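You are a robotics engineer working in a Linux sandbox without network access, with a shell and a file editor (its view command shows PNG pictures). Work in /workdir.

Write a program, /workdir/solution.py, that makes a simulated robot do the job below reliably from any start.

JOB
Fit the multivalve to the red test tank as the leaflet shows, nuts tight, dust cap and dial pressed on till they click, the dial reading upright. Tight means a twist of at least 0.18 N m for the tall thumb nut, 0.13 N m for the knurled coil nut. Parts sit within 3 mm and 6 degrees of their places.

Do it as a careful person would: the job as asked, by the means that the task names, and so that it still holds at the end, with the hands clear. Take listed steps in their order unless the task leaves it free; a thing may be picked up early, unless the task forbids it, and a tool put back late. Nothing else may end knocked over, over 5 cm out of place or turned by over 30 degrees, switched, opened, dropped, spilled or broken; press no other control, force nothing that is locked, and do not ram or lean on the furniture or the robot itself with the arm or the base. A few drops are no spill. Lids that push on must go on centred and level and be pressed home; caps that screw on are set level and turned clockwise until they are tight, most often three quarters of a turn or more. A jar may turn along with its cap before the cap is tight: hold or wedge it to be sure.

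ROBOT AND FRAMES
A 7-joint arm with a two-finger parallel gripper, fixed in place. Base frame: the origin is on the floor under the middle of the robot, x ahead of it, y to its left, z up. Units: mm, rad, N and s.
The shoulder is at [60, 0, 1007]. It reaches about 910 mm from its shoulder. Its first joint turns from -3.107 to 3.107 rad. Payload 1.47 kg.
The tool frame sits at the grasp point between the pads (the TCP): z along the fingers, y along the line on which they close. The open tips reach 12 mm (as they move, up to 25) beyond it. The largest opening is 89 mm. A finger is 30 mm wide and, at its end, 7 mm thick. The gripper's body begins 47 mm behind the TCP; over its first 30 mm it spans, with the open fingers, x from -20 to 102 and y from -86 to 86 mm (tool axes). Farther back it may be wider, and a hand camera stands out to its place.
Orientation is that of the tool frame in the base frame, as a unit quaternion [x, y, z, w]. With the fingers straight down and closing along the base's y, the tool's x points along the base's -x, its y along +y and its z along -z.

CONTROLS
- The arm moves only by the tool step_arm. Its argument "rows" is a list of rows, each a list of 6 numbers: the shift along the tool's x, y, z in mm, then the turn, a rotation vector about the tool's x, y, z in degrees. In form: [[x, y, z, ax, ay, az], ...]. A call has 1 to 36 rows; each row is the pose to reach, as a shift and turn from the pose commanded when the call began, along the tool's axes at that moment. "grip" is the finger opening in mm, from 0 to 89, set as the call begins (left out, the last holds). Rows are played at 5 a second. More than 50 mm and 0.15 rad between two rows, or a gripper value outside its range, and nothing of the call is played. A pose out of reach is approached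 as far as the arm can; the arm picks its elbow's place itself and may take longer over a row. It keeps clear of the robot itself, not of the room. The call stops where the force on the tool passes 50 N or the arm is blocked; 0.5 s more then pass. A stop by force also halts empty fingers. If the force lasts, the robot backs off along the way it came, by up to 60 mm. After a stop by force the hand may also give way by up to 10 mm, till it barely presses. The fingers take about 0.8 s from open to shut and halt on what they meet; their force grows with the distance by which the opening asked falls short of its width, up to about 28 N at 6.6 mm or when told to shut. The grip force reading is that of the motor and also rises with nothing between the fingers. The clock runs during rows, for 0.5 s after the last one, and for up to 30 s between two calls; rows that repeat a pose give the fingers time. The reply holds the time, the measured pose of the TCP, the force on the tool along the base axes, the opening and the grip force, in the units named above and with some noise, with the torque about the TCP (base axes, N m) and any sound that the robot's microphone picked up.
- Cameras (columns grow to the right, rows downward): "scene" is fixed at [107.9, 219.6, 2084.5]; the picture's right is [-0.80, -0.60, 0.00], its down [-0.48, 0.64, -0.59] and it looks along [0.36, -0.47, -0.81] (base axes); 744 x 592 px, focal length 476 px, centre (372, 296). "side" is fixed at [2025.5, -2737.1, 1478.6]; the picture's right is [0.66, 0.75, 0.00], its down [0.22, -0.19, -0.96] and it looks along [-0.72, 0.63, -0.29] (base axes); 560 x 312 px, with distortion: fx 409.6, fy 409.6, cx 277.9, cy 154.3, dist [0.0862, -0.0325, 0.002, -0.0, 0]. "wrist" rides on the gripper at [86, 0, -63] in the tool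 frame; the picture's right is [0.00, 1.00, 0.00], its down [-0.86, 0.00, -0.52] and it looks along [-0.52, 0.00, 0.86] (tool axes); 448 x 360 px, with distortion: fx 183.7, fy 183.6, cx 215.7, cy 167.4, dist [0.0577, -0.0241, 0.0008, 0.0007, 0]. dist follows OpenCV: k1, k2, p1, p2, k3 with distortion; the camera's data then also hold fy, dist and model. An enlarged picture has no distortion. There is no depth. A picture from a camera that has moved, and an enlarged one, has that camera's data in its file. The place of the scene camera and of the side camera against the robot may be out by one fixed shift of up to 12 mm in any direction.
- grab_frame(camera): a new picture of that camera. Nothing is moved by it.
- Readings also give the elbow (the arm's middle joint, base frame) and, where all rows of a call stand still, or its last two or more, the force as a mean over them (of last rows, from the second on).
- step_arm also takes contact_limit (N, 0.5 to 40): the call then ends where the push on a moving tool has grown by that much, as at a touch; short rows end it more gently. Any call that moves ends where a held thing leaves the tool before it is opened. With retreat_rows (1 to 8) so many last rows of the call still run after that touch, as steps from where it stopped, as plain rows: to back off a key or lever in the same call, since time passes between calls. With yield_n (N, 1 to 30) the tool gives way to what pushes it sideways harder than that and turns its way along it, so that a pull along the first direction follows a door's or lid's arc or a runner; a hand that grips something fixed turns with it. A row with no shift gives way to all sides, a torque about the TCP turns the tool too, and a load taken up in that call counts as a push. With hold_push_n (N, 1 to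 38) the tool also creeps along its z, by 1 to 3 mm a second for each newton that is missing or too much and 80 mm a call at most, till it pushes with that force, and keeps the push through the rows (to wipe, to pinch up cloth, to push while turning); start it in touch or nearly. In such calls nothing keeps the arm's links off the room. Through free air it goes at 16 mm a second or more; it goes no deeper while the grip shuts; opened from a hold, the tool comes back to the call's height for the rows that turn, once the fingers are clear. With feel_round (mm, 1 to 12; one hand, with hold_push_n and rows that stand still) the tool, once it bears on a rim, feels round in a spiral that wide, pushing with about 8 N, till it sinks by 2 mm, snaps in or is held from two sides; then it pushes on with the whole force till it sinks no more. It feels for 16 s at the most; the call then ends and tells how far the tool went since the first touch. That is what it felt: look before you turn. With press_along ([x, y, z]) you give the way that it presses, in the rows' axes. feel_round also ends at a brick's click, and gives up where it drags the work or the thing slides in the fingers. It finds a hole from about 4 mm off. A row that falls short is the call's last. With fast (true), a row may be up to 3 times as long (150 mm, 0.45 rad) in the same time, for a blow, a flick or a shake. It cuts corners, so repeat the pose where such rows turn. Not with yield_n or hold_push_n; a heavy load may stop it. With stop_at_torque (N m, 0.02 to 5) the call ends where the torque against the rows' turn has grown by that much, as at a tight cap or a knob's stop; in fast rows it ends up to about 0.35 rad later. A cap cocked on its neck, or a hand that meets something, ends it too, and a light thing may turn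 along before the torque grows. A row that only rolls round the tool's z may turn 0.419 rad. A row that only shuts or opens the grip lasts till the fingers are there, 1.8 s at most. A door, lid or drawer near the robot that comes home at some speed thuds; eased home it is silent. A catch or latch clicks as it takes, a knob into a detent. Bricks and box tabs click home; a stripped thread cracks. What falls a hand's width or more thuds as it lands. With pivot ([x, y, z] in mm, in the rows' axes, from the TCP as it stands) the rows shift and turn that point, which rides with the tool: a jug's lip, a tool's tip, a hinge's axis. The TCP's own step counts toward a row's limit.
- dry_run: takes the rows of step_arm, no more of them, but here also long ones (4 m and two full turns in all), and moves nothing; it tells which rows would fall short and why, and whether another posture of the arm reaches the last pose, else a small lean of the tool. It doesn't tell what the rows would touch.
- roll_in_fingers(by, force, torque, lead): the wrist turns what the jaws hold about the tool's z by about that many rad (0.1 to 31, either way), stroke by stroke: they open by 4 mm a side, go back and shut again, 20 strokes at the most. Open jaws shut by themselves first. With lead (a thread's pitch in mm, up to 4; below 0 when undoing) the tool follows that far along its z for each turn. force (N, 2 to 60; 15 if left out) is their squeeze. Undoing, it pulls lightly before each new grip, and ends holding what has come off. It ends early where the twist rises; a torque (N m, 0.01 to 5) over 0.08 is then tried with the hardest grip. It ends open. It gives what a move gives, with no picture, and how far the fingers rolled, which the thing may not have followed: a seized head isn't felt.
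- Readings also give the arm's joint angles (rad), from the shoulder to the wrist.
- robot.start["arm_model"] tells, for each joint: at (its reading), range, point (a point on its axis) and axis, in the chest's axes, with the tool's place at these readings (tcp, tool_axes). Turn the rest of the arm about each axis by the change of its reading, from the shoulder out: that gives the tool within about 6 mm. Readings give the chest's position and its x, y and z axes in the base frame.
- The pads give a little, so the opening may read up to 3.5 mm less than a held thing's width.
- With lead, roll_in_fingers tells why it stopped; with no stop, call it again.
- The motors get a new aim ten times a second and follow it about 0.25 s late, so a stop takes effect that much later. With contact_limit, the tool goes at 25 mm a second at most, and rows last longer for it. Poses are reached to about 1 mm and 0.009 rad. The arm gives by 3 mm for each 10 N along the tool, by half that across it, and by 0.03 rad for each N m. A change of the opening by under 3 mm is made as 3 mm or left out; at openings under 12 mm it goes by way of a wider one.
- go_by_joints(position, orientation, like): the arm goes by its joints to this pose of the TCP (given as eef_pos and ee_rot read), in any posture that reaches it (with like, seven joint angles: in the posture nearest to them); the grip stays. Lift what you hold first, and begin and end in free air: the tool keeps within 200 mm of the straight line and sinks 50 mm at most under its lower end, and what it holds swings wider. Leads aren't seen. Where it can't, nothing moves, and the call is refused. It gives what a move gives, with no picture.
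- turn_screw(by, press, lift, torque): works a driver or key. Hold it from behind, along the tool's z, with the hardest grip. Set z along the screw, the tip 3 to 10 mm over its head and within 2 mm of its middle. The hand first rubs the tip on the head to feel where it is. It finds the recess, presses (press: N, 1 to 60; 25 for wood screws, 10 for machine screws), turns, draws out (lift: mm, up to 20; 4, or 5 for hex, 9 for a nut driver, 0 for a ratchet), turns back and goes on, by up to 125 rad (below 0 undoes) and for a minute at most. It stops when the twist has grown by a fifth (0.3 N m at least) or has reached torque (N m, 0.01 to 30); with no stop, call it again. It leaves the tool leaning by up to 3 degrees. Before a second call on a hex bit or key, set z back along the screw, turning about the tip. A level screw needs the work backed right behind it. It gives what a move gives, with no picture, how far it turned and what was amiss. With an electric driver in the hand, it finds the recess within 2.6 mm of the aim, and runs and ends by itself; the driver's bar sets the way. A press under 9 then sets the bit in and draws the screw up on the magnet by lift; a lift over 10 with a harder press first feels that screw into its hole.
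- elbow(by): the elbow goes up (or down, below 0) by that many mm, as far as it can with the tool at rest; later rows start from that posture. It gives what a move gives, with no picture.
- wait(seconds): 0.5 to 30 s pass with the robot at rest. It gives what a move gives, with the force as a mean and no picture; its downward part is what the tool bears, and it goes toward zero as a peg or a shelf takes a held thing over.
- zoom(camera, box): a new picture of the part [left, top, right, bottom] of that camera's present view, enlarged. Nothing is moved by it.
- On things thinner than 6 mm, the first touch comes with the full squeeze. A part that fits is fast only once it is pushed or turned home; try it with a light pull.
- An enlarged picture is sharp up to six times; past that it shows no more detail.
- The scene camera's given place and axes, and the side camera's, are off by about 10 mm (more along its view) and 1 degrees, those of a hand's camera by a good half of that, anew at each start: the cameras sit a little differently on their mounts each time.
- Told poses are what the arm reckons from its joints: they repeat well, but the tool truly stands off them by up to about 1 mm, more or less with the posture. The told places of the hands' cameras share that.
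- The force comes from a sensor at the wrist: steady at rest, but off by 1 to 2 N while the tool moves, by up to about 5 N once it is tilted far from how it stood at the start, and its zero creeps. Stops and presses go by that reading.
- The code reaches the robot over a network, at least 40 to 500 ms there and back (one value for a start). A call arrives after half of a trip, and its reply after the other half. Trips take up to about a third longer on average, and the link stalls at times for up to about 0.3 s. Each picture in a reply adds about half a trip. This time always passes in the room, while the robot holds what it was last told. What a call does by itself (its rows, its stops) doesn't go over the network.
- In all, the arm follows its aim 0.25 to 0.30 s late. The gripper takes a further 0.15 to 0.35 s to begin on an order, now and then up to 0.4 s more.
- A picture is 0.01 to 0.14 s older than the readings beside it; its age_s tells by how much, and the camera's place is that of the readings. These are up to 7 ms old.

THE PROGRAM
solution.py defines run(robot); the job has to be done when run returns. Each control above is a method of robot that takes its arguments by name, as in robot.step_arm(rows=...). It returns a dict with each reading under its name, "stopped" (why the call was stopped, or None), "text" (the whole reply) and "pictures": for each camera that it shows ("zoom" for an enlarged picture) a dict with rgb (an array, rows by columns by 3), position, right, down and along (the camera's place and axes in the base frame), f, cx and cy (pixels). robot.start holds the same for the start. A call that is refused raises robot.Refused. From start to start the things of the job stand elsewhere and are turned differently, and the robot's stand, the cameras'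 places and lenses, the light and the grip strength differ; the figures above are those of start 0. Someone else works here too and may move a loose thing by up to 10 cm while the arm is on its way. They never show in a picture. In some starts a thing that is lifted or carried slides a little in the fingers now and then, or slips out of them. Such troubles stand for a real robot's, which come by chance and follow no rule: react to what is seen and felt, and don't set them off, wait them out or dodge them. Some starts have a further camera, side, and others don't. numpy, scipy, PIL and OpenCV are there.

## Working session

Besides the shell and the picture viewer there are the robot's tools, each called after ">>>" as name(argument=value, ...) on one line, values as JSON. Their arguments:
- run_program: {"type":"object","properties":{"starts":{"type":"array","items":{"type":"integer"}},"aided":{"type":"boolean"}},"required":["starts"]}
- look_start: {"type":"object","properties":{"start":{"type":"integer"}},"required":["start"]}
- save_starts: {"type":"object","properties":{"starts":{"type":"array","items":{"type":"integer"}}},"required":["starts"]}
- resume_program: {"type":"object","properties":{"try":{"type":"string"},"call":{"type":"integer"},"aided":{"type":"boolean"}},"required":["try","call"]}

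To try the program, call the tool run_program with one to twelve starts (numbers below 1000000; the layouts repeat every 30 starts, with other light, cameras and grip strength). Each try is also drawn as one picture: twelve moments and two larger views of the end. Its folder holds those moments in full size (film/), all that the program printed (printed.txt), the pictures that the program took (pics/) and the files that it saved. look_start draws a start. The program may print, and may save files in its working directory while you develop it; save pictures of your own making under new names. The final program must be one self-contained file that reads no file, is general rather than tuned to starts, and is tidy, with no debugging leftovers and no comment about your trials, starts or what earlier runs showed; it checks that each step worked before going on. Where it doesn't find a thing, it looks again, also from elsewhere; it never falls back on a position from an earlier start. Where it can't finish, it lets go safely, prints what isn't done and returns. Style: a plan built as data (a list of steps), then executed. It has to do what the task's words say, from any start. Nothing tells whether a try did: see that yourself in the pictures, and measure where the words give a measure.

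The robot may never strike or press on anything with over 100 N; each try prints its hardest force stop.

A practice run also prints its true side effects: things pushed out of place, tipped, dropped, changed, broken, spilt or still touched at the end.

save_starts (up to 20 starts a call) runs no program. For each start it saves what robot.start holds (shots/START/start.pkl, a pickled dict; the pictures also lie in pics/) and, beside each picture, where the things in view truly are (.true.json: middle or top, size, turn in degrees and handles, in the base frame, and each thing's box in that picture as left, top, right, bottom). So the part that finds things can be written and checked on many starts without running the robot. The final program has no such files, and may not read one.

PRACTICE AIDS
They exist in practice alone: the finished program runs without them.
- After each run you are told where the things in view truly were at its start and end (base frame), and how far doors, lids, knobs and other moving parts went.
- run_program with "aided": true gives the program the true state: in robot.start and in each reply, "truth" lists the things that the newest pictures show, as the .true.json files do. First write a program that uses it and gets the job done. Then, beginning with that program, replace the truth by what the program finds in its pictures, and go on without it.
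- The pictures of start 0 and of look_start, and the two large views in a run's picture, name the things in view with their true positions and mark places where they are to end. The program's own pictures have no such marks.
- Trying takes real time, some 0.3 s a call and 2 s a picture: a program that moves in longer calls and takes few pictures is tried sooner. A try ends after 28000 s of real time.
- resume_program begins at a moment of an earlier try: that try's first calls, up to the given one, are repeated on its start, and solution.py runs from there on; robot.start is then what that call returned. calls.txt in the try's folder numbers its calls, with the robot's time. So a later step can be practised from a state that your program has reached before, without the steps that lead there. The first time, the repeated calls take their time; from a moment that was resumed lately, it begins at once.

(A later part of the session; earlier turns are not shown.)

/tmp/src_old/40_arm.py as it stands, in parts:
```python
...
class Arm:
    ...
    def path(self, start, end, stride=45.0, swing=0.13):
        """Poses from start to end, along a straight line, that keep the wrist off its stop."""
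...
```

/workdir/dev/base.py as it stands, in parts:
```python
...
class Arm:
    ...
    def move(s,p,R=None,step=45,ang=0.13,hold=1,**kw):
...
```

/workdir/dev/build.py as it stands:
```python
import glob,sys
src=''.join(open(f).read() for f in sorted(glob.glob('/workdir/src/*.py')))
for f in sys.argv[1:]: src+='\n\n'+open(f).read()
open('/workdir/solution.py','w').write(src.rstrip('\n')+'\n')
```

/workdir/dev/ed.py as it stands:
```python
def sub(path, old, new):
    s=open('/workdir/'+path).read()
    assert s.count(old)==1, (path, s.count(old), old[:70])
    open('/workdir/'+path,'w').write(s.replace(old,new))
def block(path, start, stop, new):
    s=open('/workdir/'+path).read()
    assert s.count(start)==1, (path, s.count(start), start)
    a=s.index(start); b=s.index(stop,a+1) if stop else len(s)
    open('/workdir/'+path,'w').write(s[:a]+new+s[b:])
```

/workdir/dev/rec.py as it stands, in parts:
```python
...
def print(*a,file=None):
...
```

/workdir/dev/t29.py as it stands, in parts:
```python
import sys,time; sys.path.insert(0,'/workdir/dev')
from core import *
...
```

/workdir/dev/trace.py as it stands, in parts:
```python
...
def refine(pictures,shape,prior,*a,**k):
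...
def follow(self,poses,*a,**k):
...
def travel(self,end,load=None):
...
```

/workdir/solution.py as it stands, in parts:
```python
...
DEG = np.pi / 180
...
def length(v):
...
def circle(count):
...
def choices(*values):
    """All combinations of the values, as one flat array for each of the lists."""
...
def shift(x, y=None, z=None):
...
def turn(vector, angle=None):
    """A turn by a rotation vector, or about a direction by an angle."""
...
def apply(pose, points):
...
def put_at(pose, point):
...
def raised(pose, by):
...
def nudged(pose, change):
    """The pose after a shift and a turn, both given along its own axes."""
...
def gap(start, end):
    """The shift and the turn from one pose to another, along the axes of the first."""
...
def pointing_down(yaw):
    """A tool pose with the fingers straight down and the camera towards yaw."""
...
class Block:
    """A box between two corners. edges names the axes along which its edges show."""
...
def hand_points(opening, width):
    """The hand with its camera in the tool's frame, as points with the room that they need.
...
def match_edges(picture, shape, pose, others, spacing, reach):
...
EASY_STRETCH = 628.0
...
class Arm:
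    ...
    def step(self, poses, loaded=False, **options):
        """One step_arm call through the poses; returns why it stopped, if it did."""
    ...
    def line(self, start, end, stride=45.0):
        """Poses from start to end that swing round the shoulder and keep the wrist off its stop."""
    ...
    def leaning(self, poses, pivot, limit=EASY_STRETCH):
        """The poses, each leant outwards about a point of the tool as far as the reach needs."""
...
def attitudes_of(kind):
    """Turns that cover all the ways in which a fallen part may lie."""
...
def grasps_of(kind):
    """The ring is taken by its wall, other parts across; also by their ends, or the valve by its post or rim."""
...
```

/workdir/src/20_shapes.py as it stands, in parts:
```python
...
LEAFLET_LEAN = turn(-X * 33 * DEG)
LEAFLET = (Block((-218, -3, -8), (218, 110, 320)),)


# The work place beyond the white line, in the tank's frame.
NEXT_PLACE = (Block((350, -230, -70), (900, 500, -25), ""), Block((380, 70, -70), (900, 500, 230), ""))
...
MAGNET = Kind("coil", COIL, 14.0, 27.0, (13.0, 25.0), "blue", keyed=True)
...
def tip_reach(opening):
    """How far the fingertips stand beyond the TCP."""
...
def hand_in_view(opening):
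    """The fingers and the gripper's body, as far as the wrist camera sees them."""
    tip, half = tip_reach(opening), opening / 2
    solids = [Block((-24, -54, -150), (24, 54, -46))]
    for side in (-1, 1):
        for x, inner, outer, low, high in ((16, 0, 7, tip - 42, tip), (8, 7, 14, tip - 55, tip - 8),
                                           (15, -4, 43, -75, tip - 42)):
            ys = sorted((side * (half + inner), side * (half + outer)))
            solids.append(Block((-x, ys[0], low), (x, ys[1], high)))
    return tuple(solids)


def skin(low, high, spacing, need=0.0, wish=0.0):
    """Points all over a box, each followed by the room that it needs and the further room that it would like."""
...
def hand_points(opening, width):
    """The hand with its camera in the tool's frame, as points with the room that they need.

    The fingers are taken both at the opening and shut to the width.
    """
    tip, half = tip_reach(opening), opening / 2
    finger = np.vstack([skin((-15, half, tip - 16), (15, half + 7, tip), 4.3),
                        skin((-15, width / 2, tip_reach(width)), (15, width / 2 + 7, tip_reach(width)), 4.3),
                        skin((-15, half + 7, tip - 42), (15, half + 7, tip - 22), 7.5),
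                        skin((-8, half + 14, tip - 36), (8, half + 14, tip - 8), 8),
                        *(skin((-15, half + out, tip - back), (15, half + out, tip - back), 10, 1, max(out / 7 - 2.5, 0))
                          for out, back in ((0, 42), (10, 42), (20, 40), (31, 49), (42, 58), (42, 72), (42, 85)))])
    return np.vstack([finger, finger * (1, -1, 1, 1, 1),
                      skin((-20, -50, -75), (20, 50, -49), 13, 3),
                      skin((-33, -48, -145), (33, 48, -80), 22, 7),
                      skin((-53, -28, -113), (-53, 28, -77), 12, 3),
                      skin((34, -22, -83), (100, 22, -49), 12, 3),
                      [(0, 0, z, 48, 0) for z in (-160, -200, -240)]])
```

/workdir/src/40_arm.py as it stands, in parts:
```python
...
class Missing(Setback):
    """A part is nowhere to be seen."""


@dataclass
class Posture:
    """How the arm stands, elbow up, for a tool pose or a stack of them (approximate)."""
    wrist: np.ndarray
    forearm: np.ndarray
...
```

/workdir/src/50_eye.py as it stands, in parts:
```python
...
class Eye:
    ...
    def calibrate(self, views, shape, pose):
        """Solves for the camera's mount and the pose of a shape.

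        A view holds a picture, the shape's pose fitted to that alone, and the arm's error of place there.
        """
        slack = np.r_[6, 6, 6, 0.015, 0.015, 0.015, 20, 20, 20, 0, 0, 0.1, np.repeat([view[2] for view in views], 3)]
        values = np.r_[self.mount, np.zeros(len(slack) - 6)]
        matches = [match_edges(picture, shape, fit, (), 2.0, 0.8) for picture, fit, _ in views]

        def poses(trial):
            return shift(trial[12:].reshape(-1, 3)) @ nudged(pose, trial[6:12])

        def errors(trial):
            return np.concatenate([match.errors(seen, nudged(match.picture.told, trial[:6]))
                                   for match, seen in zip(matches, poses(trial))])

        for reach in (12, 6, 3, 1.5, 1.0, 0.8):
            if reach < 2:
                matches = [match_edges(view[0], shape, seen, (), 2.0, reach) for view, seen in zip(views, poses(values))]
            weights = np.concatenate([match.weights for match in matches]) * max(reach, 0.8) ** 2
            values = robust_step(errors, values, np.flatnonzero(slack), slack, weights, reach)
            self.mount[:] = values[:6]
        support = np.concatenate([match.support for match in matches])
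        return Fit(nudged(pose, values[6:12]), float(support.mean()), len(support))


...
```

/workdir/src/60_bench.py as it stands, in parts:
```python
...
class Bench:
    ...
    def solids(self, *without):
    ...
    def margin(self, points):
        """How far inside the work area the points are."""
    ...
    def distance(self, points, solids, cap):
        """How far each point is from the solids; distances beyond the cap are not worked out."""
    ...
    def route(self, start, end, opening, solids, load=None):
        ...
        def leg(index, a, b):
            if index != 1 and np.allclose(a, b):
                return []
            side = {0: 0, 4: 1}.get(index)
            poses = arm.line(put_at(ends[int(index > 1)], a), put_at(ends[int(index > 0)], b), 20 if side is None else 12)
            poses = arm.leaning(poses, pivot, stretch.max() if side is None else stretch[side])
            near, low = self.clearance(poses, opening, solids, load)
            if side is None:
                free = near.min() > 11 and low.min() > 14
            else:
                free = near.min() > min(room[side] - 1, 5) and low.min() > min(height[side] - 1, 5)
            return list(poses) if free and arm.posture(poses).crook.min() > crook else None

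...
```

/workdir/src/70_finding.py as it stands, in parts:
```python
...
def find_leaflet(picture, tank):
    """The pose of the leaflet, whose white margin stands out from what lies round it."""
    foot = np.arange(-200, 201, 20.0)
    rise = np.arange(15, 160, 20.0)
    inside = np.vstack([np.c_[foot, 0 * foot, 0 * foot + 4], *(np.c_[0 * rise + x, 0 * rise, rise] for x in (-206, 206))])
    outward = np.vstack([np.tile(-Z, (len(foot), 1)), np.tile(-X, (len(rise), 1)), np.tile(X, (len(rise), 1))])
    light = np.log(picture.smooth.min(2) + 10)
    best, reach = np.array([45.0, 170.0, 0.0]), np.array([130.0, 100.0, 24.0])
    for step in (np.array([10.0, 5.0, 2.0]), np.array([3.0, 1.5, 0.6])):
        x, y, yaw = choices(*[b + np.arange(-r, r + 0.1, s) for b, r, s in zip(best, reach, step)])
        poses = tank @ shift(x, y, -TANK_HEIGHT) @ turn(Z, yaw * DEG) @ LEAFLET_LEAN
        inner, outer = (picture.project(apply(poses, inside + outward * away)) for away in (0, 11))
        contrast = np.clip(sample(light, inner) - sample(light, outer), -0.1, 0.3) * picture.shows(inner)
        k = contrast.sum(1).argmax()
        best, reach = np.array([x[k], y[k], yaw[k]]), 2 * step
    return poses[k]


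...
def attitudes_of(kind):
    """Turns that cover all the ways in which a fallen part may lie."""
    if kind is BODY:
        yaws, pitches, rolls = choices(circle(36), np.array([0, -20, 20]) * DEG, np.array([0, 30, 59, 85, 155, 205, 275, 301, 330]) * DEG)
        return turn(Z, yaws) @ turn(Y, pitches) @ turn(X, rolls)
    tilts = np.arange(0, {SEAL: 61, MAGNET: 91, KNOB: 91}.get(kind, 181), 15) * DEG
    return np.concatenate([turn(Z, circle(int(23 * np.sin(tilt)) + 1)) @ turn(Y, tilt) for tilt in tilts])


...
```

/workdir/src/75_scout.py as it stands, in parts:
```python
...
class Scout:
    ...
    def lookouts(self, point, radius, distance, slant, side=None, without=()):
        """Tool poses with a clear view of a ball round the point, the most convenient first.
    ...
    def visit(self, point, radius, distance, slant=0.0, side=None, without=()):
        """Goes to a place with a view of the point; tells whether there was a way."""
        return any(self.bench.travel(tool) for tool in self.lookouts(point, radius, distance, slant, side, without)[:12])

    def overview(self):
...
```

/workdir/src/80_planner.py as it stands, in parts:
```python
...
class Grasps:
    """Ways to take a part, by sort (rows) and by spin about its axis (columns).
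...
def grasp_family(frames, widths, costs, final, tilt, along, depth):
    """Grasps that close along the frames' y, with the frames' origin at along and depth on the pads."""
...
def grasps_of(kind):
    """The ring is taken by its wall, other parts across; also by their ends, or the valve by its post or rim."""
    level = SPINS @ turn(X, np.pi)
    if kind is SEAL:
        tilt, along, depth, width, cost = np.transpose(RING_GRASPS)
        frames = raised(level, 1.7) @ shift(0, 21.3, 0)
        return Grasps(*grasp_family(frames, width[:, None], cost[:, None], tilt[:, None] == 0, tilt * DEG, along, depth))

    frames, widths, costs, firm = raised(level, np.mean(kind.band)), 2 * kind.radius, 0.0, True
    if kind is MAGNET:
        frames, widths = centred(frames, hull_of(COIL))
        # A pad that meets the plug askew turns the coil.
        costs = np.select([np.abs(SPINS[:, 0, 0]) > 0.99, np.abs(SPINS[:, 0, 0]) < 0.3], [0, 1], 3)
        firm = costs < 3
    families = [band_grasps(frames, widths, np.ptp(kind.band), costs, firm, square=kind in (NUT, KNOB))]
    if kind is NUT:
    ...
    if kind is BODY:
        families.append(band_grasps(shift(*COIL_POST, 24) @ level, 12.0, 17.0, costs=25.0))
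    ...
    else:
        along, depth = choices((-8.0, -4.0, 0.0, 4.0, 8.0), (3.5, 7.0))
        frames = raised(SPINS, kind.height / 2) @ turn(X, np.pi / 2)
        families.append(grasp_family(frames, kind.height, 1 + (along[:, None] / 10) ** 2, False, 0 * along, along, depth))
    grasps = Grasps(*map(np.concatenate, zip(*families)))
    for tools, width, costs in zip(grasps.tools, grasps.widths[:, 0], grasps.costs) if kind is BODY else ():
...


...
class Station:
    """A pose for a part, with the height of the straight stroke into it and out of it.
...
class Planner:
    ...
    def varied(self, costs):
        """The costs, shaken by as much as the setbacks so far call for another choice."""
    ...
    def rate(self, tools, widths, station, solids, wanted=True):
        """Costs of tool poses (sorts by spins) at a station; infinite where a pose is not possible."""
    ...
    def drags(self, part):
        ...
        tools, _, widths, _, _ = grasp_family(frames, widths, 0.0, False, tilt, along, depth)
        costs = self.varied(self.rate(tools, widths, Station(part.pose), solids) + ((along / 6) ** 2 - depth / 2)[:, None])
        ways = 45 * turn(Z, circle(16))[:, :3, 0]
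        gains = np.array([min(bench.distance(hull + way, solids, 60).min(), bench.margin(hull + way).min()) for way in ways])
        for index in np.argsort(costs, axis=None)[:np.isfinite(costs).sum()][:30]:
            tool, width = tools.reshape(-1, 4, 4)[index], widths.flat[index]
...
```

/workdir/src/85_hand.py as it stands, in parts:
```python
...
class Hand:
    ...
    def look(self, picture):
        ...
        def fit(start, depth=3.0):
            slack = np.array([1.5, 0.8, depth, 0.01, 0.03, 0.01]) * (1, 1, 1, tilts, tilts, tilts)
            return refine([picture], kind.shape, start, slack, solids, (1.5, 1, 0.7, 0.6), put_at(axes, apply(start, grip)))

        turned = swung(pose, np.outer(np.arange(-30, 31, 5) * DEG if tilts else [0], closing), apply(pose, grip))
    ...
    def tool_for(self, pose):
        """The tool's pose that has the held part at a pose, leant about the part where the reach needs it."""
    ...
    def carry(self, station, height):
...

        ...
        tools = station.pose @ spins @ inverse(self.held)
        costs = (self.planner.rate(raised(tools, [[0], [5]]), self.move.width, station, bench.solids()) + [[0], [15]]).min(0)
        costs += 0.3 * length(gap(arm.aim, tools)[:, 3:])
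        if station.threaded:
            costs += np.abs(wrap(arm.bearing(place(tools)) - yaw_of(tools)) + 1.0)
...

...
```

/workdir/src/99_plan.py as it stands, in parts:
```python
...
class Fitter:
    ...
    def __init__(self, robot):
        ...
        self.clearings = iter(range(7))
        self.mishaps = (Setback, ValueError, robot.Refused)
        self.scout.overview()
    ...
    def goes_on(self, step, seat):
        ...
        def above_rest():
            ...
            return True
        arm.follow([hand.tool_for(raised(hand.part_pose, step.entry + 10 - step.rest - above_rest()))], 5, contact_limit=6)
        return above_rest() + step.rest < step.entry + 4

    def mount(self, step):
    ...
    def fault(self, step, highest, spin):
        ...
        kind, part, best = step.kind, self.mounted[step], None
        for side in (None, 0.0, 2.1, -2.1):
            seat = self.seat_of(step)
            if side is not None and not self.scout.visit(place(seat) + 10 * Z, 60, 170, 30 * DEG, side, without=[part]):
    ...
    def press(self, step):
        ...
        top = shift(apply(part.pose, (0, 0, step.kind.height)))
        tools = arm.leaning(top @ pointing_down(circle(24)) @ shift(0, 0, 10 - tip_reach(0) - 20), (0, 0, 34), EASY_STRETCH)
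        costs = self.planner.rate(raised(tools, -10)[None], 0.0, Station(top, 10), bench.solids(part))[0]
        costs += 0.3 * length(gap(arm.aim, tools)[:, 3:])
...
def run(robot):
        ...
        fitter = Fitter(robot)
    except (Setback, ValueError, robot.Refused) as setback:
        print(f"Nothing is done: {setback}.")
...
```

```bash
cd /workdir && cat > /tmp/e.py <<'E'
import sys; sys.path.insert(0,'/workdir/dev')
from ed import *
S='/workdir/src/'
sub(S+'20_shapes.py','''                        *(skin((-15, half + out, tip - back), (15, half + out, tip - back), 10, 1, max(out / 7 - 2.5, 0))
                          for out, back in ((0, 42), (10, 42), (20, 40), (31, 49), (42, 58), (42, 72), (42, 85)))])
''','''                        *knuckle])
''')
sub(S+'20_shapes.py','''    tip, half = tip_reach(opening), opening / 2
    finger = np.vstack(''','''    tip, half = tip_reach(opening), opening / 2
    knuckle = [skin((-15, half + out, tip - back), (15, half + out, tip - back), 10, 1, max(out / 7 - 2.5, 0))
               for out, back in ((0, 42), (10, 42), (20, 40), (31, 49), (42, 58), (42, 72), (42, 85))]
    finger = np.vstack(''')
sub(S+'20_shapes.py','''LEAFLET = (Block((-218, -3, -8), (218, 110, 320)),)


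# The work''','''LEAFLET = (Block((-218, -3, -8), (218, 110, 320)),)

# The work''')
sub(S+'50_eye.py','''        def poses(trial):
            return shift(trial[12:].reshape(-1, 3)) @ nudged(pose, trial[6:12])

        def errors(trial):
            return np.concatenate([match.errors(seen, nudged(match.picture.told, trial[:6]))
                                   for match, seen in zip(matches, poses(trial))])
''','''        def poses(guess):
            return shift(guess[12:].reshape(-1, 3)) @ nudged(pose, guess[6:12])

        def errors(guess):
            return np.concatenate([match.errors(seen, nudged(match.picture.told, guess[:6]))
                                   for match, seen in zip(matches, poses(guess))])
''')
sub(S+'50_eye.py','''                matches = [match_edges(view[0], shape, seen, (), 2.0, reach) for view, seen in zip(views, poses(values))]
''','''                matches = [match_edges(match.picture, shape, seen, (), 2.0, reach)
                           for match, seen in zip(matches, poses(values))]
''')
sub(S+'60_bench.py','''            poses = arm.line(put_at(ends[int(index > 1)], a), put_at(ends[int(index > 0)], b), 20 if side is None else 12)
''','''            stride = 20 if side is None else 12
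            poses = arm.line(put_at(ends[int(index > 1)], a), put_at(ends[int(index > 0)], b), stride)
''')
sub(S+'70_finding.py','''    inside = np.vstack([np.c_[foot, 0 * foot, 0 * foot + 4], *(np.c_[0 * rise + x, 0 * rise, rise] for x in (-206, 206))])
''','''    inside = np.array([(x, 0, 4) for x in foot] + [(x, 0, z) for x in (-206, 206) for z in rise])
''')
sub(S+'70_finding.py','''        yaws, pitches, rolls = choices(circle(36), np.array([0, -20, 20]) * DEG, np.array([0, 30, 59, 85, 155, 205, 275, 301, 330]) * DEG)
        return turn(Z, yaws) @ turn(Y, pitches) @ turn(X, rolls)
''','''        yaws, pitches, rolls = choices(circle(36), (0, -20, 20), (0, 30, 59, 85, 155, 205, 275, 301, 330))
        return turn(Z, yaws) @ turn(Y, pitches * DEG) @ turn(X, rolls * DEG)
''')
sub(S+'75_scout.py','''        return any(self.bench.travel(tool) for tool in self.lookouts(point, radius, distance, slant, side, without)[:12])
''','''        return any(map(self.bench.travel, self.lookouts(point, radius, distance, slant, side, without)[:12]))
''')
sub(S+'80_planner.py','''        return Grasps(*grasp_family(frames, width[:, None], cost[:, None], tilt[:, None] == 0, tilt * DEG, along, depth))
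''','''        square = tilt[:, None] == 0
        return Grasps(*grasp_family(frames, width[:, None], cost[:, None], square, tilt * DEG, along, depth))
''')
sub(S+'80_planner.py','''        families.append(grasp_family(frames, kind.height, 1 + (along[:, None] / 10) ** 2, False, 0 * along, along, depth))
''','''        costs = 1 + (along[:, None] / 10) ** 2
        families.append(grasp_family(frames, kind.height, costs, False, 0 * along, along, depth))
''')
sub(S+'80_planner.py','''        costs = self.varied(self.rate(tools, widths, Station(part.pose), solids) + ((along / 6) ** 2 - depth / 2)[:, None])
''','''        flimsy = (along / 6) ** 2 - depth / 2
        costs = self.varied(self.rate(tools, widths, Station(part.pose), solids) + flimsy[:, None])
''')
sub(S+'80_planner.py','''        gains = np.array([min(bench.distance(hull + way, solids, 60).min(), bench.margin(hull + way).min()) for way in ways])
''','''        gains = np.array([np.minimum(bench.distance(end, solids, 60), bench.margin(end)).min()
                          for end in hull + ways[:, None]])
''')
sub(S+'85_hand.py','''            return refine([picture], kind.shape, start, slack, solids, (1.5, 1, 0.7, 0.6), put_at(axes, apply(start, grip)))
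''','''            frame = put_at(axes, apply(start, grip))
            return refine([picture], kind.shape, start, slack, solids, (1.5, 1, 0.7, 0.6), frame)
''')
sub(S+'85_hand.py','''        costs = (self.planner.rate(raised(tools, [[0], [5]]), self.move.width, station, bench.solids()) + [[0], [15]]).min(0)
        costs += 0.3 * length(gap(arm.aim, tools)[:, 3:])
''','''        level, higher = self.planner.rate(raised(tools, [[0], [5]]), self.move.width, station, bench.solids())
        costs = np.minimum(level, higher + 15) + 0.3 * length(gap(arm.aim, tools)[:, 3:])
''')
sub(S+'99_plan.py','''        arm.follow([hand.tool_for(raised(hand.part_pose, step.entry + 10 - step.rest - above_rest()))], 5, contact_limit=6)
        return above_rest() + step.rest < step.entry + 4
''','''        # A part that cannot be lifted off again has caught on its seat.
        hover = raised(hand.part_pose, step.entry + 10 - step.rest - above_rest())
        arm.follow([hand.tool_for(hover)], 5, contact_limit=6)
        return above_rest() + step.rest < step.entry + 4
''')
sub(S+'99_plan.py','''        tools = arm.leaning(top @ pointing_down(circle(24)) @ shift(0, 0, 10 - tip_reach(0) - 20), (0, 0, 34), EASY_STRETCH)
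''','''        tools = arm.leaning(top @ pointing_down(circle(24)) @ shift(0, 0, -10 - tip_reach(0)), (0, 0, 34))
''')
sub(S+'99_plan.py','''        for side in (None, 0.0, 2.1, -2.1):
''','''        # None is the view from where the hand stands; the turn of the coil shows better from close by.
        for side in (0.0, 2.1, -2.1, None) if kind is MAGNET else (None, 0.0, 2.1, -2.1):
''')
E
python3 /tmp/e.py && python3 dev/build.py && awk 'length>120{print FILENAME":"FNR": "length}' src/*.py; python3 /tmp/unused.py; python3 -c "import ast;ast.parse(open('/workdir/solution.py').read())"; cat dev/trace.py | head -150
```

```text
unused def run
unused local outline {'eye'}
# dev instrumentation
import sys as _sys
_T={'robot':None,'fitter':None,'t0':time.time(),'looks':[]}
def note(*a):
    r=_T['robot']; last=next((x[2] for x in r.log[::-1] if 'time' in x[2]),{})
    print('[%d t%.0f]'%(len(r.log)-1,last.get('time',0)),*a)
def _wrap(cls,name,after):
    f=getattr(cls,name)
    def g(self,*a,**k):
        out=f(self,*a,**k); after(self,out,*a,**k); return out
    setattr(cls,name,g)
def _tk(p): return apply(inverse(_T['fitter'].bench.tank),p).round().astype(int)[:2].tolist()
_refine,_locate,_identify=refine,locate,identify
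def terr(shape,pose,tool=None):
    if shape in(VALVE,TANK): return ''
    tr=next((x[2].get('truth') for x in _T['robot'].log[::-1] if x[0]=='zoom'),None)
    if not tr: return ''
    m=middle_of(shape,pose); o=min(tr,key=lambda o:length(np.array(o['centre'])-m)); d=np.array(o['centre'])-m
    if tool is not None: d=d@tool[:3,:3]
    return 'TRUE-EST %s tilt %d/%.0f'%(d.round(1),o['tilt'],between(axis(pose),Z)/DEG)+(' yaw %.0f'%(wrap(o['yaw']*DEG-yaw_of(pose))/DEG) if shape in(DIAL,COIL) else '')
def refine(pictures,shape,prior,*a,**k):
    f=_refine(pictures,shape,prior,*a,**k); who=_sys._getframe(1).f_code.co_name
    if who=='sight_seat': note('  base q%.2f n%d'%(f.quality,f.count),rel(prior,f.pose))
    return f
def locate(picture,shape,pose,*a,**k):
    f=_locate(picture,shape,pose,*a,**k); who=_sys._getframe(1).f_code.co_name
    if who in('reach_round','fault'): note('  %s q%.2f n%d'%(who,f.quality,f.count),rel(pose,f.pose).round(1),terr(shape,f.pose))
    return f
def identify(picture,bench,point,solids,kinds,*a):
    S=_identify(picture,bench,point,solids,kinds,*a)
    if S and S[0].score>1.0: note('  see',apply(inverse(bench.tank),point).round().astype(int)[:2].tolist(),[(x.kind.name,round(float(axis(x.pose)[2])),round(float(x.score),2)) for x in S[:2]]); return S
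_look=Hand.look
def look(self,picture):
    h=self.held; ok=_look(self,picture); tool=picture.tool; c=self.move.pivot
    note('  in hand',apply(self.held,c)-apply(h,c),turn_of(self.held@inverse(h))/DEG,'q%.2f'%_refine([picture],self.part.shape,tool@self.held,(.01,)*6,self.bench.solids(),(0.6,)).quality,terr(self.part.shape,tool@self.held,tool))
    _T['looks'].append(dict(k=len(_T['robot'].log)-1,kind=self.part.kind.name,before=h,after=self.held,solids=[(next(k for k,v in globals().items() if v is a),b) for a,b in self.bench.solids()]))
    return ok
Hand.look=look
_take=Hand.take
def take(self,part,move):
    tool=part.pose@move.grasp; st=move.station
    note('take',part.kind.name,_tk(part.middle),'lean %.0f'%(between(axis(tool),-Z)/DEG),'w%.0f'%move.width,'->','goal' if st.final else (_tk(place(st.pose)),round(float(axis(st.pose)[2]))))
    ok=_take(self,part,move); note('  took' if ok else '  no way',self.arm.opening); return ok
Hand.take=take
_wrap(Hand,'drag',lambda s,o,p,m: note('  drag',o,p.kind.name,_tk(p.middle),_tk(place(m.station.pose)),'w%.0f'%m.width))
_wrap(Hand,'let_go',lambda s,o,*a: note('  let go',_tk(o.middle)))
_lower=Arm.lower
def lower(self,end,*a):
    z=self.force; t=_lower(self,end,*a); note('  lower',t,'left',place(self.pose)-place(end),'dF',self.force-z); return t
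Arm.lower=lower
_wrap(Arm,'trim',lambda s,o,pose: note('  trim',rel(pose,s.pose)))
_wrap(Arm,'push',lambda s,o,f,zero: note('  push',f,s.force-zero,'z %.1f'%place(s.pose)[2]))
_wrap(Arm,'call',lambda s,o,c,**k: note('  call',c,{a:b for a,b in k.items() if a in('hold_push_n','feel_round','by')},o[:60],place(s.pose),s.force))
_wrap(Fitter,'thread_holds',lambda s,o,zero: note('  holds',o,np.array(_T['robot'].log[-2][2].get('mean force'))-zero))
_wrap(Hand,'put_aside',lambda s,o: note('  put aside',_tk(place(s.arm.pose))))
_plug=plug_fit
def plug_fit(*a):
    f=_plug(*a)
    if _sys._getframe(1).f_code.co_name=='fault': note('  plug q%.2f n%d'%(f.quality,f.count),rel(a[1][0],f.pose)[5])
    return f
_wrap(Fitter,'twist_home',lambda s,o,w: note('  twist',o))
_wrap(Scout,'visit',lambda s,o,p,r,d,*a,**k: note('visit',_tk(p),d,o))
_follow=Arm.follow
def follow(self,poses,*a,**k):
    o=_follow(self,poses,*a,**k)
    if o=='it fell short': note('  SHORT',rel(poses[-1],self.pose),'at',place(self.pose),self.reply['joint angles'],self.force)
    return o
Arm.follow=follow
_travel=Bench.travel
def travel(self,end,load=None):
    o=_travel(self,end,load)
    if not o: note('  no travel',_T['robot'].log[-1][0],_T['robot'].log[-1][2]['text'][:150] if _T['robot'].log[-1][0]=='dry_run' else '')
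    return o
Bench.travel=travel
_attempt=Fitter.attempt
def attempt(self,step):
    note('=====',step.name,'real %.0f'%(time.time()-_T['t0']))
    _T['fitter']=self; self.mishaps=(Setback,self.arm.robot.Refused)
    st=dict(call=len(_T['robot'].log)-1,mount=self.eye.mount.copy(),tank=self.bench.tank,aim=self.arm.aim,first=_T['start0'],
        things=[(next(k for k,v in globals().items() if v is t.shape),t.pose,t.kind and t.kind.name) for t in self.bench.things],
        mounted={PLAN.index(k):self.bench.things.index(v) for k,v in self.mounted.items()},seen=self.scout.seen.copy())
    pickle.dump(st,open('state%d.pkl'%PLAN.index(step),'wb'))
    return _attempt(self,step)
Fitter.attempt=attempt
_ff=Scout.find_fallen
def find_fallen(self,kind,centre):
    t=time.time(); k0=len(_T['robot'].log); solids=[(next(k for k,v in globals().items() if v is a),b) for a,b in self.bench.solids()]
    _T['fits']=[]; o=_ff(self,kind,centre)
    _T.setdefault('fallen',[]).append(dict(kind=kind.name,centre=centre,calls=[k for k in range(k0,len(_T['robot'].log)) if _T['robot'].log[k][0]=='zoom'],solids=solids))
    note('  fallen',kind.name,['%.2f/%d'%(f.quality,f.count) for f in _T['fits']],o and (apply(inverse(self.bench.tank),o.middle).round(),round(between(axis(o.pose),Z)/DEG),terr(o.shape,o.pose)),'%.0f s'%(time.time()-t)); return o
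Scout.find_fallen=find_fallen
_fitf=fit_fallen
def fit_fallen(*a):
    f=_fitf(*a); _T['fits'].append(f); return f
_over=Scout.overview
def overview(self):
    _T['fitter']=type('F',(),{'bench':self.bench})(); _over(self)
Scout.overview=overview
_run=run
def resume(robot,folder,index):
    st=pickle.load(open('/workdir/runs/%s/state%d.pkl'%(folder,index),'rb')); now=robot.start; robot.start=_T['start0']=st['first']
    f=Fitter.__new__(Fitter); f.arm=arm=Arm(robot); f.eye=eye=Eye(robot,arm); eye.mount[:]=st['mount']
    if 'eef_pos' in now: arm._take(now)
    else: arm._take(robot.wait(seconds=0.5))
    arm.aim=st['aim']; f.bench=bench=Bench(arm,st['tank']); kinds={k.name:k for k in SMALL_KINDS+(BODY,HOLDER)}
    bench.things=[Thing(globals()[n],p,kinds.get(k)) for n,p,k in st['things']]
    f.mounted={PLAN[k]:bench.things[v] for k,v in st['mounted'].items()}; f.base=f.mounted.get(PLAN[1],bench.things[0]); f.stray=None; f.clearings=iter(range(7)); f.mishaps=(Setback,robot.Refused); f.run_down=set()
    f.scout=Scout(arm,eye,bench,[s.kind for s in PLAN[index:]]); f.scout.seen=st['seen']; f.planner=Planner(arm,bench); f.hand=Hand(arm,eye,bench,f.planner); _T['fitter']=f
    for step in PLAN[index:RESUME[2] if len(RESUME)>2 else None]:
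        if not f.attempt(step): break
RESUME=None
def run(robot):
    robot=_T['robot']=Rec(robot); _T['start0']=robot.start
    try: _run(robot) if RESUME is None else resume(robot,*RESUME[:2])
    except SystemError as e: print("Not ok",e)
    except Exception: print("Not ok:",traceback.format_exc()[-600:])
    finally: note('end real %.0f'%(time.time()-_T['t0'])); robot.dump(); pickle.dump(dict(looks=_T['looks'],fallen=_T.get('fallen',[]),mount=_T['fitter'].eye.mount if hasattr(_T['fitter'],'eye') else None),open('meta.pkl','wb'))Traceback (most recent call last):
  File "/tmp/e.py", line 4, in <module>
    sub(S+'20_shapes.py','''                        *(skin((-15, half + out, tip - back), (15, half + out, tip - back), 10, 1, max(out / 7 - 2.5, 0))
    ~~~^^^^^^^^^^^^^^^^^^^^^^^^^^^^^^^^^^^^^^^^^^^^^^^^^^^^^^^^^^^^^^^^^^^^^^^^^^^^^^^^^^^^^^^^^^^^^^^^^^^^^^^^^^^^^^^^^^^^^^^^^^^^^^^^^^^^^^^^^^^^^^
                              for out, back in ((0, 42), (10, 42), (20, 40), (31, 49), (42, 58), (42, 72), (42, 85)))])
                              ^^^^^^^^^^^^^^^^^^^^^^^^^^^^^^^^^^^^^^^^^^^^^^^^^^^^^^^^^^^^^^^^^^^^^^^^^^^^^^^^^^^^^^^^^
    ''','''                        *knuckle])
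    ^^^^^^^^^^^^^^^^^^^^^^^^^^^^^^^^^^^^^^^^^
    ''')
    ^^^^
  File "/workdir/dev/ed.py", line 2, in sub
    s=open('/workdir/'+path).read()
      ~~~~^^^^^^^^^^^^^^^^^^
FileNotFoundError: [Errno 2] No such file or directory: '/workdir//workdir/src/20_shapes.py'
```

```bash
cd /workdir && cp -r src /tmp/src_043 && sed -i "s#S='/workdir/src/'#S='src/'#" /tmp/e.py && python3 /tmp/e.py && python3 dev/build.py && awk 'length>120{print FILENAME":"FNR": "length}' src/*.py; python3 /tmp/unused.py; diff -r src /tmp/src_043 | grep -c '^[<>]'
```

```text
unused def run
unused local outline {'eye'}
58
```

```bash
cd /workdir && cat > /tmp/e.py <<'E'
import sys; sys.path.insert(0,'/workdir/dev')
from ed import *
S='src/'
sub(S+'40_arm.py','''    """A part is nowhere to be seen."""

''','''    """A part is nowhere to be seen."""


# The other errors come from a fit or a search that has nothing to work on.
MISHAPS = (Setback, ValueError, IndexError, cv2.error)

''')
sub(S+'99_plan.py','self.mishaps = (Setback, ValueError, robot.Refused)','self.mishaps = (*MISHAPS, robot.Refused)')
sub(S+'99_plan.py','except (Setback, ValueError, robot.Refused) as setback','except (*MISHAPS, robot.Refused) as setback')
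E
python3 /tmp/e.py && python3 dev/build.py && python3 /tmp/unused.py && python3 -c "
import importlib.util
s=importlib.util.spec_from_file_location('s','/workdir/solution.py'); m=importlib.util.module_from_spec(s); import sys; sys.modules['s']=m; s.loader.exec_module(m); print(len(m.hand_points(40,25)), m.attitudes_of(m.BODY).shape, [m.grasps_of(k).tools.shape for k in m.SMALL_KINDS])" && rm -rf __pycache__ && sed -n 1,20p solution.py && tail -18 solution.py; cp solution.py dev/clean_v1.py
```

```text
unused def run
unused local outline {'eye'}
709 (972, 4, 4) [(9, 24, 4, 4), (3167, 24, 4, 4), (2334, 24, 4, 4), (2330, 24, 4, 4), (2334, 24, 4, 4), (2334, 24, 4, 4)]
"""Fits the multivalve to the red test tank in the order of the leaflet.

The wrist camera is calibrated on the tank, and every part is located by fitting the
edges of its shape to enlarged pictures. Lengths are in mm, poses are 4 x 4 matrices.
"""
from contextlib import suppress
from dataclasses import dataclass
from functools import lru_cache, reduce
from itertools import islice

import cv2
import numpy as np
from scipy import ndimage
from scipy.spatial import cKDTree
from scipy.spatial.transform import Rotation

X, Y, Z = np.eye(3)
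DEG = np.pi / 180


                self.recover()
                self.scout.visit(place(self.bench.tank), 100, 300)
                return


def run(robot):
    try:
        fitter = Fitter(robot)
    except (*MISHAPS, robot.Refused) as setback:
        print(f"Nothing is done: {setback}.")
        return
    for index, step in enumerate(PLAN):
        if not fitter.attempt(step):
            print("Not done:", ", ".join(step.name for step in PLAN[index:]))
            break
    else:
        fitter.review()
    fitter.stand_clear()
```

>>> run_program(starts=[20,21,22,23,24,25,26,27,28,29])

```text
start 20: the program ran to its end; ended at 1131 s after 421 calls; force stops 0; side effects: none; picture: runs/044_start20/film.png
truly, at the start (base frame, mm): seal ring middle [370.0, 65.0, 753.0], turned -90.0 degrees; multivalve middle [530.0, -4.0, 799.0], turned -90.0 degrees; valve coil middle [598.0, 212.0, 754.0], turned 94.0 degrees; tall thumb nut middle [568.0, 433.0, 753.0], turned 85.0 degrees; tall thumb nut middle [362.0, 330.0, 753.0], turned 45.0 degrees; dust cap middle [612.0, 58.0, 748.0], turned -49.0 degrees; level dial middle [547.0, 354.0, 748.0], turned -171.0 degrees; knurled coil nut middle [288.0, 260.0, 747.0], turned -70.0 degrees
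truly, at the end (base frame, mm): seal ring middle [490.0, 210.0, 812.0], turned -95.0 degrees; multivalve middle [490.0, 206.0, 810.0], turned -90.0 degrees; valve coil middle [509.0, 188.0, 841.0], turned -90.0 degrees; tall thumb nut middle [490.0, 140.0, 838.0], turned -26.0 degrees; tall thumb nut middle [490.0, 272.0, 838.0], turned -99.0 degrees; dust cap middle [467.0, 192.0, 840.0], turned 26.0 degrees; level dial middle [490.0, 227.0, 844.0], turned -90.0 degrees; knurled coil nut middle [507.0, 189.0, 862.0], turned 89.0 degrees; multivalve leaflet middle [784.0, 235.0, 873.0], turned -102.0 degrees
Done: seal ring round the collar.
Done: multivalve on the studs.
Done: first thumb nut tight.
Done: second thumb nut tight.
Done: dust cap clicked on.
Done: dial clicked on upright.
Done: coil on its post.
Done: coil nut tight.

start 21: the program ran to its end; ended at 1064 s after 408 calls; force stops 0; side effects: none; picture: runs/044_start21/film.png
truly, at the start (base frame, mm): seal ring middle [711.0, -117.0, 753.0], turned -45.0 degrees; multivalve middle [873.0, -52.0, 799.0], turned -45.0 degrees; valve coil middle [620.0, 181.0, 754.0], turned 98.0 degrees; tall thumb nut middle [516.0, 187.0, 753.0], turned 2.0 degrees; tall thumb nut middle [521.0, 17.0, 753.0], turned -19.0 degrees; dust cap middle [686.0, -186.0, 748.0], turned -55.0 degrees; level dial middle [552.0, 245.0, 748.0], turned 118.0 degrees; knurled coil nut middle [643.0, -94.0, 747.0], turned -98.0 degrees
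truly, at the end (base frame, mm): multivalve middle [696.0, 68.0, 810.0], turned -45.0 degrees; valve coil middle [722.0, 69.0, 841.0], turned -46.0 degrees; tall thumb nut middle [742.0, 21.0, 838.0], turned 155.0 degrees; tall thumb nut middle [649.0, 115.0, 838.0], turned -168.0 degrees; dust cap middle [690.0, 41.0, 840.0], turned -87.0 degrees; level dial middle [681.0, 82.0, 844.0], turned -44.0 degrees; knurled coil nut middle [720.0, 68.0, 862.0], turned 134.0 degrees; multivalve leaflet middle [905.0, 294.0, 873.0], turned -52.0 degrees
Done: seal ring round the collar.
Done: multivalve on the studs.
Done: first thumb nut tight.
Done: second thumb nut tight.
Done: dust cap clicked on.
Done: dial clicked on upright.
Done: coil on its post.
Done: coil nut tight.

start 22: the program ran to its end; ended at 1183 s after 406 calls; force stops 0; side effects: none; picture: runs/044_start22/film.png
truly, at the start (base frame, mm): seal ring middle [675.0, -81.0, 753.0], turned -45.0 degrees; multivalve middle [837.0, -17.0, 799.0], turned -45.0 degrees; valve coil middle [549.0, 285.0, 754.0], turned 20.0 degrees; tall thumb nut middle [492.0, 198.0, 753.0], turned -64.0 degrees; tall thumb nut middle [580.0, -49.0, 753.0], turned -120.0 degrees; dust cap middle [433.0, 209.0, 748.0], turned -138.0 degrees; level dial middle [487.0, 29.0, 748.0], turned -47.0 degrees; knurled coil nut middle [526.0, 142.0, 747.0], turned 27.0 degrees
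truly, at the end (base frame, mm): seal ring middle [658.0, 106.0, 812.0], turned -46.0 degrees; multivalve middle [661.0, 103.0, 810.0], turned -45.0 degrees; valve coil middle [686.0, 105.0, 841.0], turned -45.0 degrees; tall thumb nut middle [707.0, 57.0, 838.0], turned -113.0 degrees; tall thumb nut middle [614.0, 150.0, 838.0], turned -153.0 degrees; dust cap middle [655.0, 77.0, 840.0], turned -92.0 degrees; level dial middle [646.0, 118.0, 844.0], turned -42.0 degrees; knurled coil nut middle [685.0, 103.0, 862.0], turned 121.0 degrees; multivalve leaflet middle [850.0, 256.0, 873.0], turned -55.0 degrees
Done: seal ring round the collar.
Done: multivalve on the studs.
Done: first thumb nut tight.
Done: second thumb nut tight.
Done: dust cap clicked on.
Setback: the dial is no longer where it was seen.
Done: dial clicked on upright.
Done: coil on its post.
Done: coil nut tight.

start 23: the program ran to its end; ended at 1058 s after 391 calls; force stops 0; side effects: none; picture: runs/044_start23/film.png
truly, at the start (base frame, mm): seal ring middle [357.0, 237.0, 753.0], turned -45.0 degrees; multivalve middle [519.0, 301.0, 799.0], turned -45.0 degrees; valve coil middle [533.0, 395.0, 754.0], turned 158.0 degrees; tall thumb nut middle [182.0, 294.0, 753.0], turned -68.0 degrees; tall thumb nut middle [376.0, 567.0, 753.0], turned -17.0 degrees; dust cap middle [186.0, 394.0, 748.0], turned 96.0 degrees; level dial middle [258.0, 577.0, 748.0], turned -115.0 degrees; knurled coil nut middle [189.0, 539.0, 747.0], turned 37.0 degrees
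truly, at the end (base frame, mm): multivalve middle [343.0, 422.0, 810.0], turned -45.0 degrees; valve coil middle [368.0, 423.0, 841.0], turned -45.0 degrees; tall thumb nut middle [389.0, 375.0, 838.0], turned -113.0 degrees; tall thumb nut middle [295.0, 468.0, 838.0], turned -52.0 degrees; dust cap middle [336.0, 396.0, 840.0], turned 112.0 degrees; level dial middle [328.0, 437.0, 844.0], turned -43.0 degrees; knurled coil nut middle [367.0, 422.0, 862.0], turned -119.0 degrees; multivalve leaflet middle [602.0, 574.0, 873.0], turned -54.0 degrees
Done: seal ring round the collar.
Done: multivalve on the studs.
Done: first thumb nut tight.
Setback: the thumb nut is no longer where it was seen.
Done: second thumb nut tight.
Done: dust cap clicked on.
Done: dial clicked on upright.
Done: coil on its post.
Done: coil nut tight.

start 24: the program ran to its end; ended at 1105 s after 388 calls; force stops 0; side effects: none; picture: runs/044_start24/film.png
truly, at the start (base frame, mm): seal ring middle [427.0, 162.0, 753.0], turned -39.0 degrees; multivalve middle [590.0, 231.0, 799.0], turned -45.0 degrees; valve coil middle [222.0, 500.0, 754.0], turned 16.0 degrees; tall thumb nut middle [188.0, 401.0, 753.0], turned -80.0 degrees; tall thumb nut middle [269.0, 375.0, 753.0], turned 43.0 degrees; dust cap middle [372.0, 520.0, 748.0], turned 117.0 degrees; level dial middle [524.0, 423.0, 748.0], turned 156.0 degrees; knurled coil nut middle [311.0, 230.0, 747.0], turned 85.0 degrees
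truly, at the end (base frame, mm): seal ring middle [411.0, 354.0, 812.0], turned -35.0 degrees; multivalve middle [413.0, 350.0, 810.0], turned -45.0 degrees; valve coil middle [439.0, 352.0, 841.0], turned -45.0 degrees; tall thumb nut middle [460.0, 304.0, 838.0], turned -9.0 degrees; tall thumb nut middle [366.0, 397.0, 838.0], turned -68.0 degrees; dust cap middle [407.0, 324.0, 840.0], turned 131.0 degrees; level dial middle [399.0, 365.0, 844.0], turned -47.0 degrees; knurled coil nut middle [437.0, 351.0, 862.0], turned -56.0 degrees; multivalve leaflet middle [598.0, 595.0, 873.0], turned -42.0 degrees
Done: seal ring round the collar.
Done: multivalve on the studs.
Done: first thumb nut tight.
Done: second thumb nut tight.
Done: dust cap clicked on.
Done: dial clicked on upright.
Done: coil on its post.
Done: coil nut tight.

start 25: the program ran to its end; ended at 1309 s after 496 calls; force stops 1, the hardest at 50 N; side effects: none; picture: runs/044_start25/film.png
truly, at the start (base frame, mm): seal ring middle [711.0, -187.0, 753.0], turned -45.0 degrees; multivalve middle [873.0, -123.0, 799.0], turned -45.0 degrees; valve coil middle [630.0, 118.0, 754.0], turned -4.0 degrees; tall thumb nut middle [566.0, -119.0, 753.0], turned 48.0 degrees; tall thumb nut middle [669.0, 197.0, 753.0], turned 171.0 degrees; dust cap middle [643.0, -245.0, 748.0], turned 50.0 degrees; level dial middle [630.0, -160.0, 748.0], turned 162.0 degrees; knurled coil nut middle [776.0, -241.0, 747.0], turned -148.0 degrees
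truly, at the end (base frame, mm): multivalve middle [696.0, -2.0, 810.0], turned -45.0 degrees; valve coil middle [722.0, -1.0, 841.0], turned -46.0 degrees; tall thumb nut middle [649.0, 44.0, 838.0], turned -21.0 degrees; tall thumb nut middle [742.0, -49.0, 838.0], turned -98.0 degrees; dust cap middle [690.0, -29.0, 840.0], turned 35.0 degrees; level dial middle [681.0, 13.0, 844.0], turned -45.0 degrees; knurled coil nut middle [720.0, -2.0, 862.0], turned 11.0 degrees; multivalve leaflet middle [886.0, 236.0, 873.0], turned -36.0 degrees
Done: seal ring round the collar.
Done: multivalve on the studs.
Done: first thumb nut tight.
Done: second thumb nut tight.
Done: dust cap clicked on.
Done: dial clicked on upright.
Setback: the part slipped out of the fingers.
Done: coil on its post.
Done: coil nut tight.

start 26: the program ran to its end; ended at 1108 s after 395 calls; force stops 0; side effects: none; picture: runs/044_start26/film.png
truly, at the start (base frame, mm): seal ring middle [673.0, -152.0, 753.0], turned -38.0 degrees; multivalve middle [837.0, -88.0, 799.0], turned -45.0 degrees; valve coil middle [817.0, 43.0, 754.0], turned 79.0 degrees; tall thumb nut middle [582.0, 257.0, 753.0], turned 60.0 degrees; tall thumb nut middle [383.0, 32.0, 753.0], turned 118.0 degrees; dust cap middle [482.0, 50.0, 748.0], turned -44.0 degrees; level dial middle [522.0, 201.0, 748.0], turned 156.0 degrees; knurled coil nut middle [543.0, -89.0, 747.0], turned 135.0 degrees
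truly, at the end (base frame, mm): seal ring middle [658.0, 35.0, 812.0], turned -38.0 degrees; multivalve middle [661.0, 32.0, 810.0], turned -45.0 degrees; valve coil middle [686.0, 34.0, 841.0], turned -45.0 degrees; tall thumb nut middle [614.0, 79.0, 838.0], turned -5.0 degrees; tall thumb nut middle [707.0, -14.0, 838.0], turned -39.0 degrees; dust cap middle [655.0, 6.0, 840.0], turned -90.0 degrees; level dial middle [646.0, 47.0, 844.0], turned -45.0 degrees; knurled coil nut middle [685.0, 32.0, 862.0], turned -44.0 degrees; multivalve leaflet middle [845.0, 247.0, 873.0], turned -53.0 degrees
Done: seal ring round the collar.
Done: multivalve on the studs.
Done: first thumb nut tight.
Done: second thumb nut tight.
Done: dust cap clicked on.
Done: dial clicked on upright.
Done: coil on its post.
Setback: the arm did not get through: it fell short.
Done: coil nut tight.

start 27: the program ran to its end; ended at 1255 s after 533 calls; force stops 0; side effects: none; picture: runs/044_start27/film.png
truly, at the start (base frame, mm): seal ring middle [711.0, -187.0, 753.0], turned -45.0 degrees; multivalve middle [873.0, -123.0, 799.0], turned -45.0 degrees; valve coil middle [599.0, 110.0, 754.0], turned -85.0 degrees; tall thumb nut middle [703.0, -102.0, 755.0], turned -2.0 degrees; tall thumb nut middle [538.0, -72.0, 753.0], turned 88.0 degrees; level dial middle [733.0, 182.0, 748.0], turned 168.0 degrees; knurled coil nut middle [602.0, -46.0, 747.0], turned -54.0 degrees
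truly, at the end (base frame, mm): multivalve middle [695.0, -3.0, 810.0], turned -45.0 degrees; valve coil middle [720.0, -1.0, 841.0], turned -45.0 degrees; tall thumb nut middle [649.0, 44.0, 838.0], turned -115.0 degrees; tall thumb nut middle [742.0, -49.0, 838.0], turned -38.0 degrees; dust cap middle [689.0, -29.0, 840.0], turned -47.0 degrees; level dial middle [680.0, 12.0, 844.0], turned -45.0 degrees; knurled coil nut middle [719.0, -3.0, 862.0], turned -137.0 degrees; multivalve leaflet middle [884.0, 251.0, 873.0], turned -40.0 degrees
Done: seal ring round the collar.
Done: multivalve on the studs.
Setback: the part slipped out of the fingers.
Setback: the part slipped out of the fingers.
Setback: the thumb nut is no longer where it was seen.
Setback: the part slipped out of the fingers.
Setback: the part slipped out of the fingers.
Done: first thumb nut tight.
Done: second thumb nut tight.
Done: dust cap clicked on.
Done: dial clicked on upright.
Done: coil on its post.
Done: coil nut tight.

start 28: the program ran to its end; ended at 1084 s after 436 calls; force stops 0; side effects: none; picture: runs/044_start28/film.png
truly, at the start (base frame, mm): seal ring middle [634.0, 65.0, 753.0], turned -2.0 degrees; multivalve middle [704.0, 230.0, 799.0], turned 0.0 degrees; valve coil middle [622.0, 341.0, 754.0], turned 81.0 degrees; tall thumb nut middle [507.0, 336.0, 753.0], turned -128.0 degrees; tall thumb nut middle [490.0, 56.0, 753.0], turned 43.0 degrees; dust cap middle [379.0, 57.0, 748.0], turned 16.0 degrees; level dial middle [391.0, 279.0, 748.0], turned -8.0 degrees; knurled coil nut middle [660.0, -8.0, 747.0], turned 10.0 degrees
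truly, at the end (base frame, mm): seal ring middle [491.0, 189.0, 812.0], turned -5.0 degrees; multivalve middle [494.0, 190.0, 810.0], turned 0.0 degrees; valve coil middle [511.0, 209.0, 841.0], turned 0.0 degrees; tall thumb nut middle [428.0, 190.0, 838.0], turned 22.0 degrees; tall thumb nut middle [560.0, 190.0, 838.0], turned 31.0 degrees; dust cap middle [508.0, 167.0, 840.0], turned -14.0 degrees; level dial middle [473.0, 190.0, 844.0], turned 0.0 degrees; knurled coil nut middle [511.0, 207.0, 862.0], turned -141.0 degrees; multivalve leaflet middle [471.0, 496.0, 873.0], turned 0.0 degrees
Done: seal ring round the collar.
Done: multivalve on the studs.
Done: first thumb nut tight.
Setback: the part slipped out of the fingers.
Done: second thumb nut tight.
Done: dust cap clicked on.
Done: dial clicked on upright.
Done: coil on its post.
Done: coil nut tight.

start 29: the program ran to its end; ended at 564 s after 262 calls; force stops 0; side effects: none; picture: runs/044_start29/film.png
truly, at the start (base frame, mm): seal ring middle [711.0, -117.0, 753.0], turned -45.0 degrees; multivalve middle [873.0, -52.0, 799.0], turned -45.0 degrees; valve coil middle [540.0, 131.0, 754.0], turned 126.0 degrees; tall thumb nut middle [604.0, 206.0, 753.0], turned -171.0 degrees; tall thumb nut middle [530.0, 36.0, 753.0], turned -166.0 degrees; dust cap middle [578.0, -19.0, 748.0], turned -14.0 degrees; level dial middle [612.0, -69.0, 748.0], turned -117.0 degrees; knurled coil nut middle [754.0, 163.0, 747.0], turned 75.0 degrees
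truly, at the end (base frame, mm): seal ring middle [720.0, -127.0, 750.0], turned -58.0 degrees; multivalve middle [873.0, -52.0, 799.0], turned -45.0 degrees; valve coil middle [540.0, 131.0, 754.0], turned 126.0 degrees; tall thumb nut middle [604.0, 206.0, 753.0], turned -171.0 degrees; tall thumb nut middle [530.0, 36.0, 753.0], turned -166.0 degrees; dust cap middle [578.0, -19.0, 748.0], turned -14.0 degrees; level dial middle [612.0, -69.0, 748.0], turned -117.0 degrees; knurled coil nut middle [754.0, 163.0, 747.0], turned 75.0 degrees; multivalve leaflet middle [935.0, 277.0, 873.0], turned -45.0 degrees
Setback: the seal ring is no longer where it was seen.
Setback: the seal ring did not come between the fingers.
Setback: the seal ring did not come between the fingers.
Setback: the seal ring did not come between the fingers.
Setback: the seal ring is no longer where it was seen.
Setback: the seal ring did not come between the fingers.
Setback: the seal ring did not come between the fingers.
Setback: the seal ring is no longer where it was seen.
Setback: the seal ring did not come between the fingers.
Setback: the seal ring is no longer where it was seen.
Setback: the seal ring is no longer where it was seen.
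Setback: the seal ring is no longer where it was seen.
Setback: the seal ring is no longer where it was seen.
Setback: the seal ring is no longer where it was seen.
Setback: the seal ring is no longer where it was seen.
Setback: the seal ring is no longer where it was seen.
Not done: seal ring round the collar, multivalve on the studs, first thumb nut tight, second thumb nut tight, dust cap clicked on, dial clicked on upright, coil on its post, coil nut tight
```

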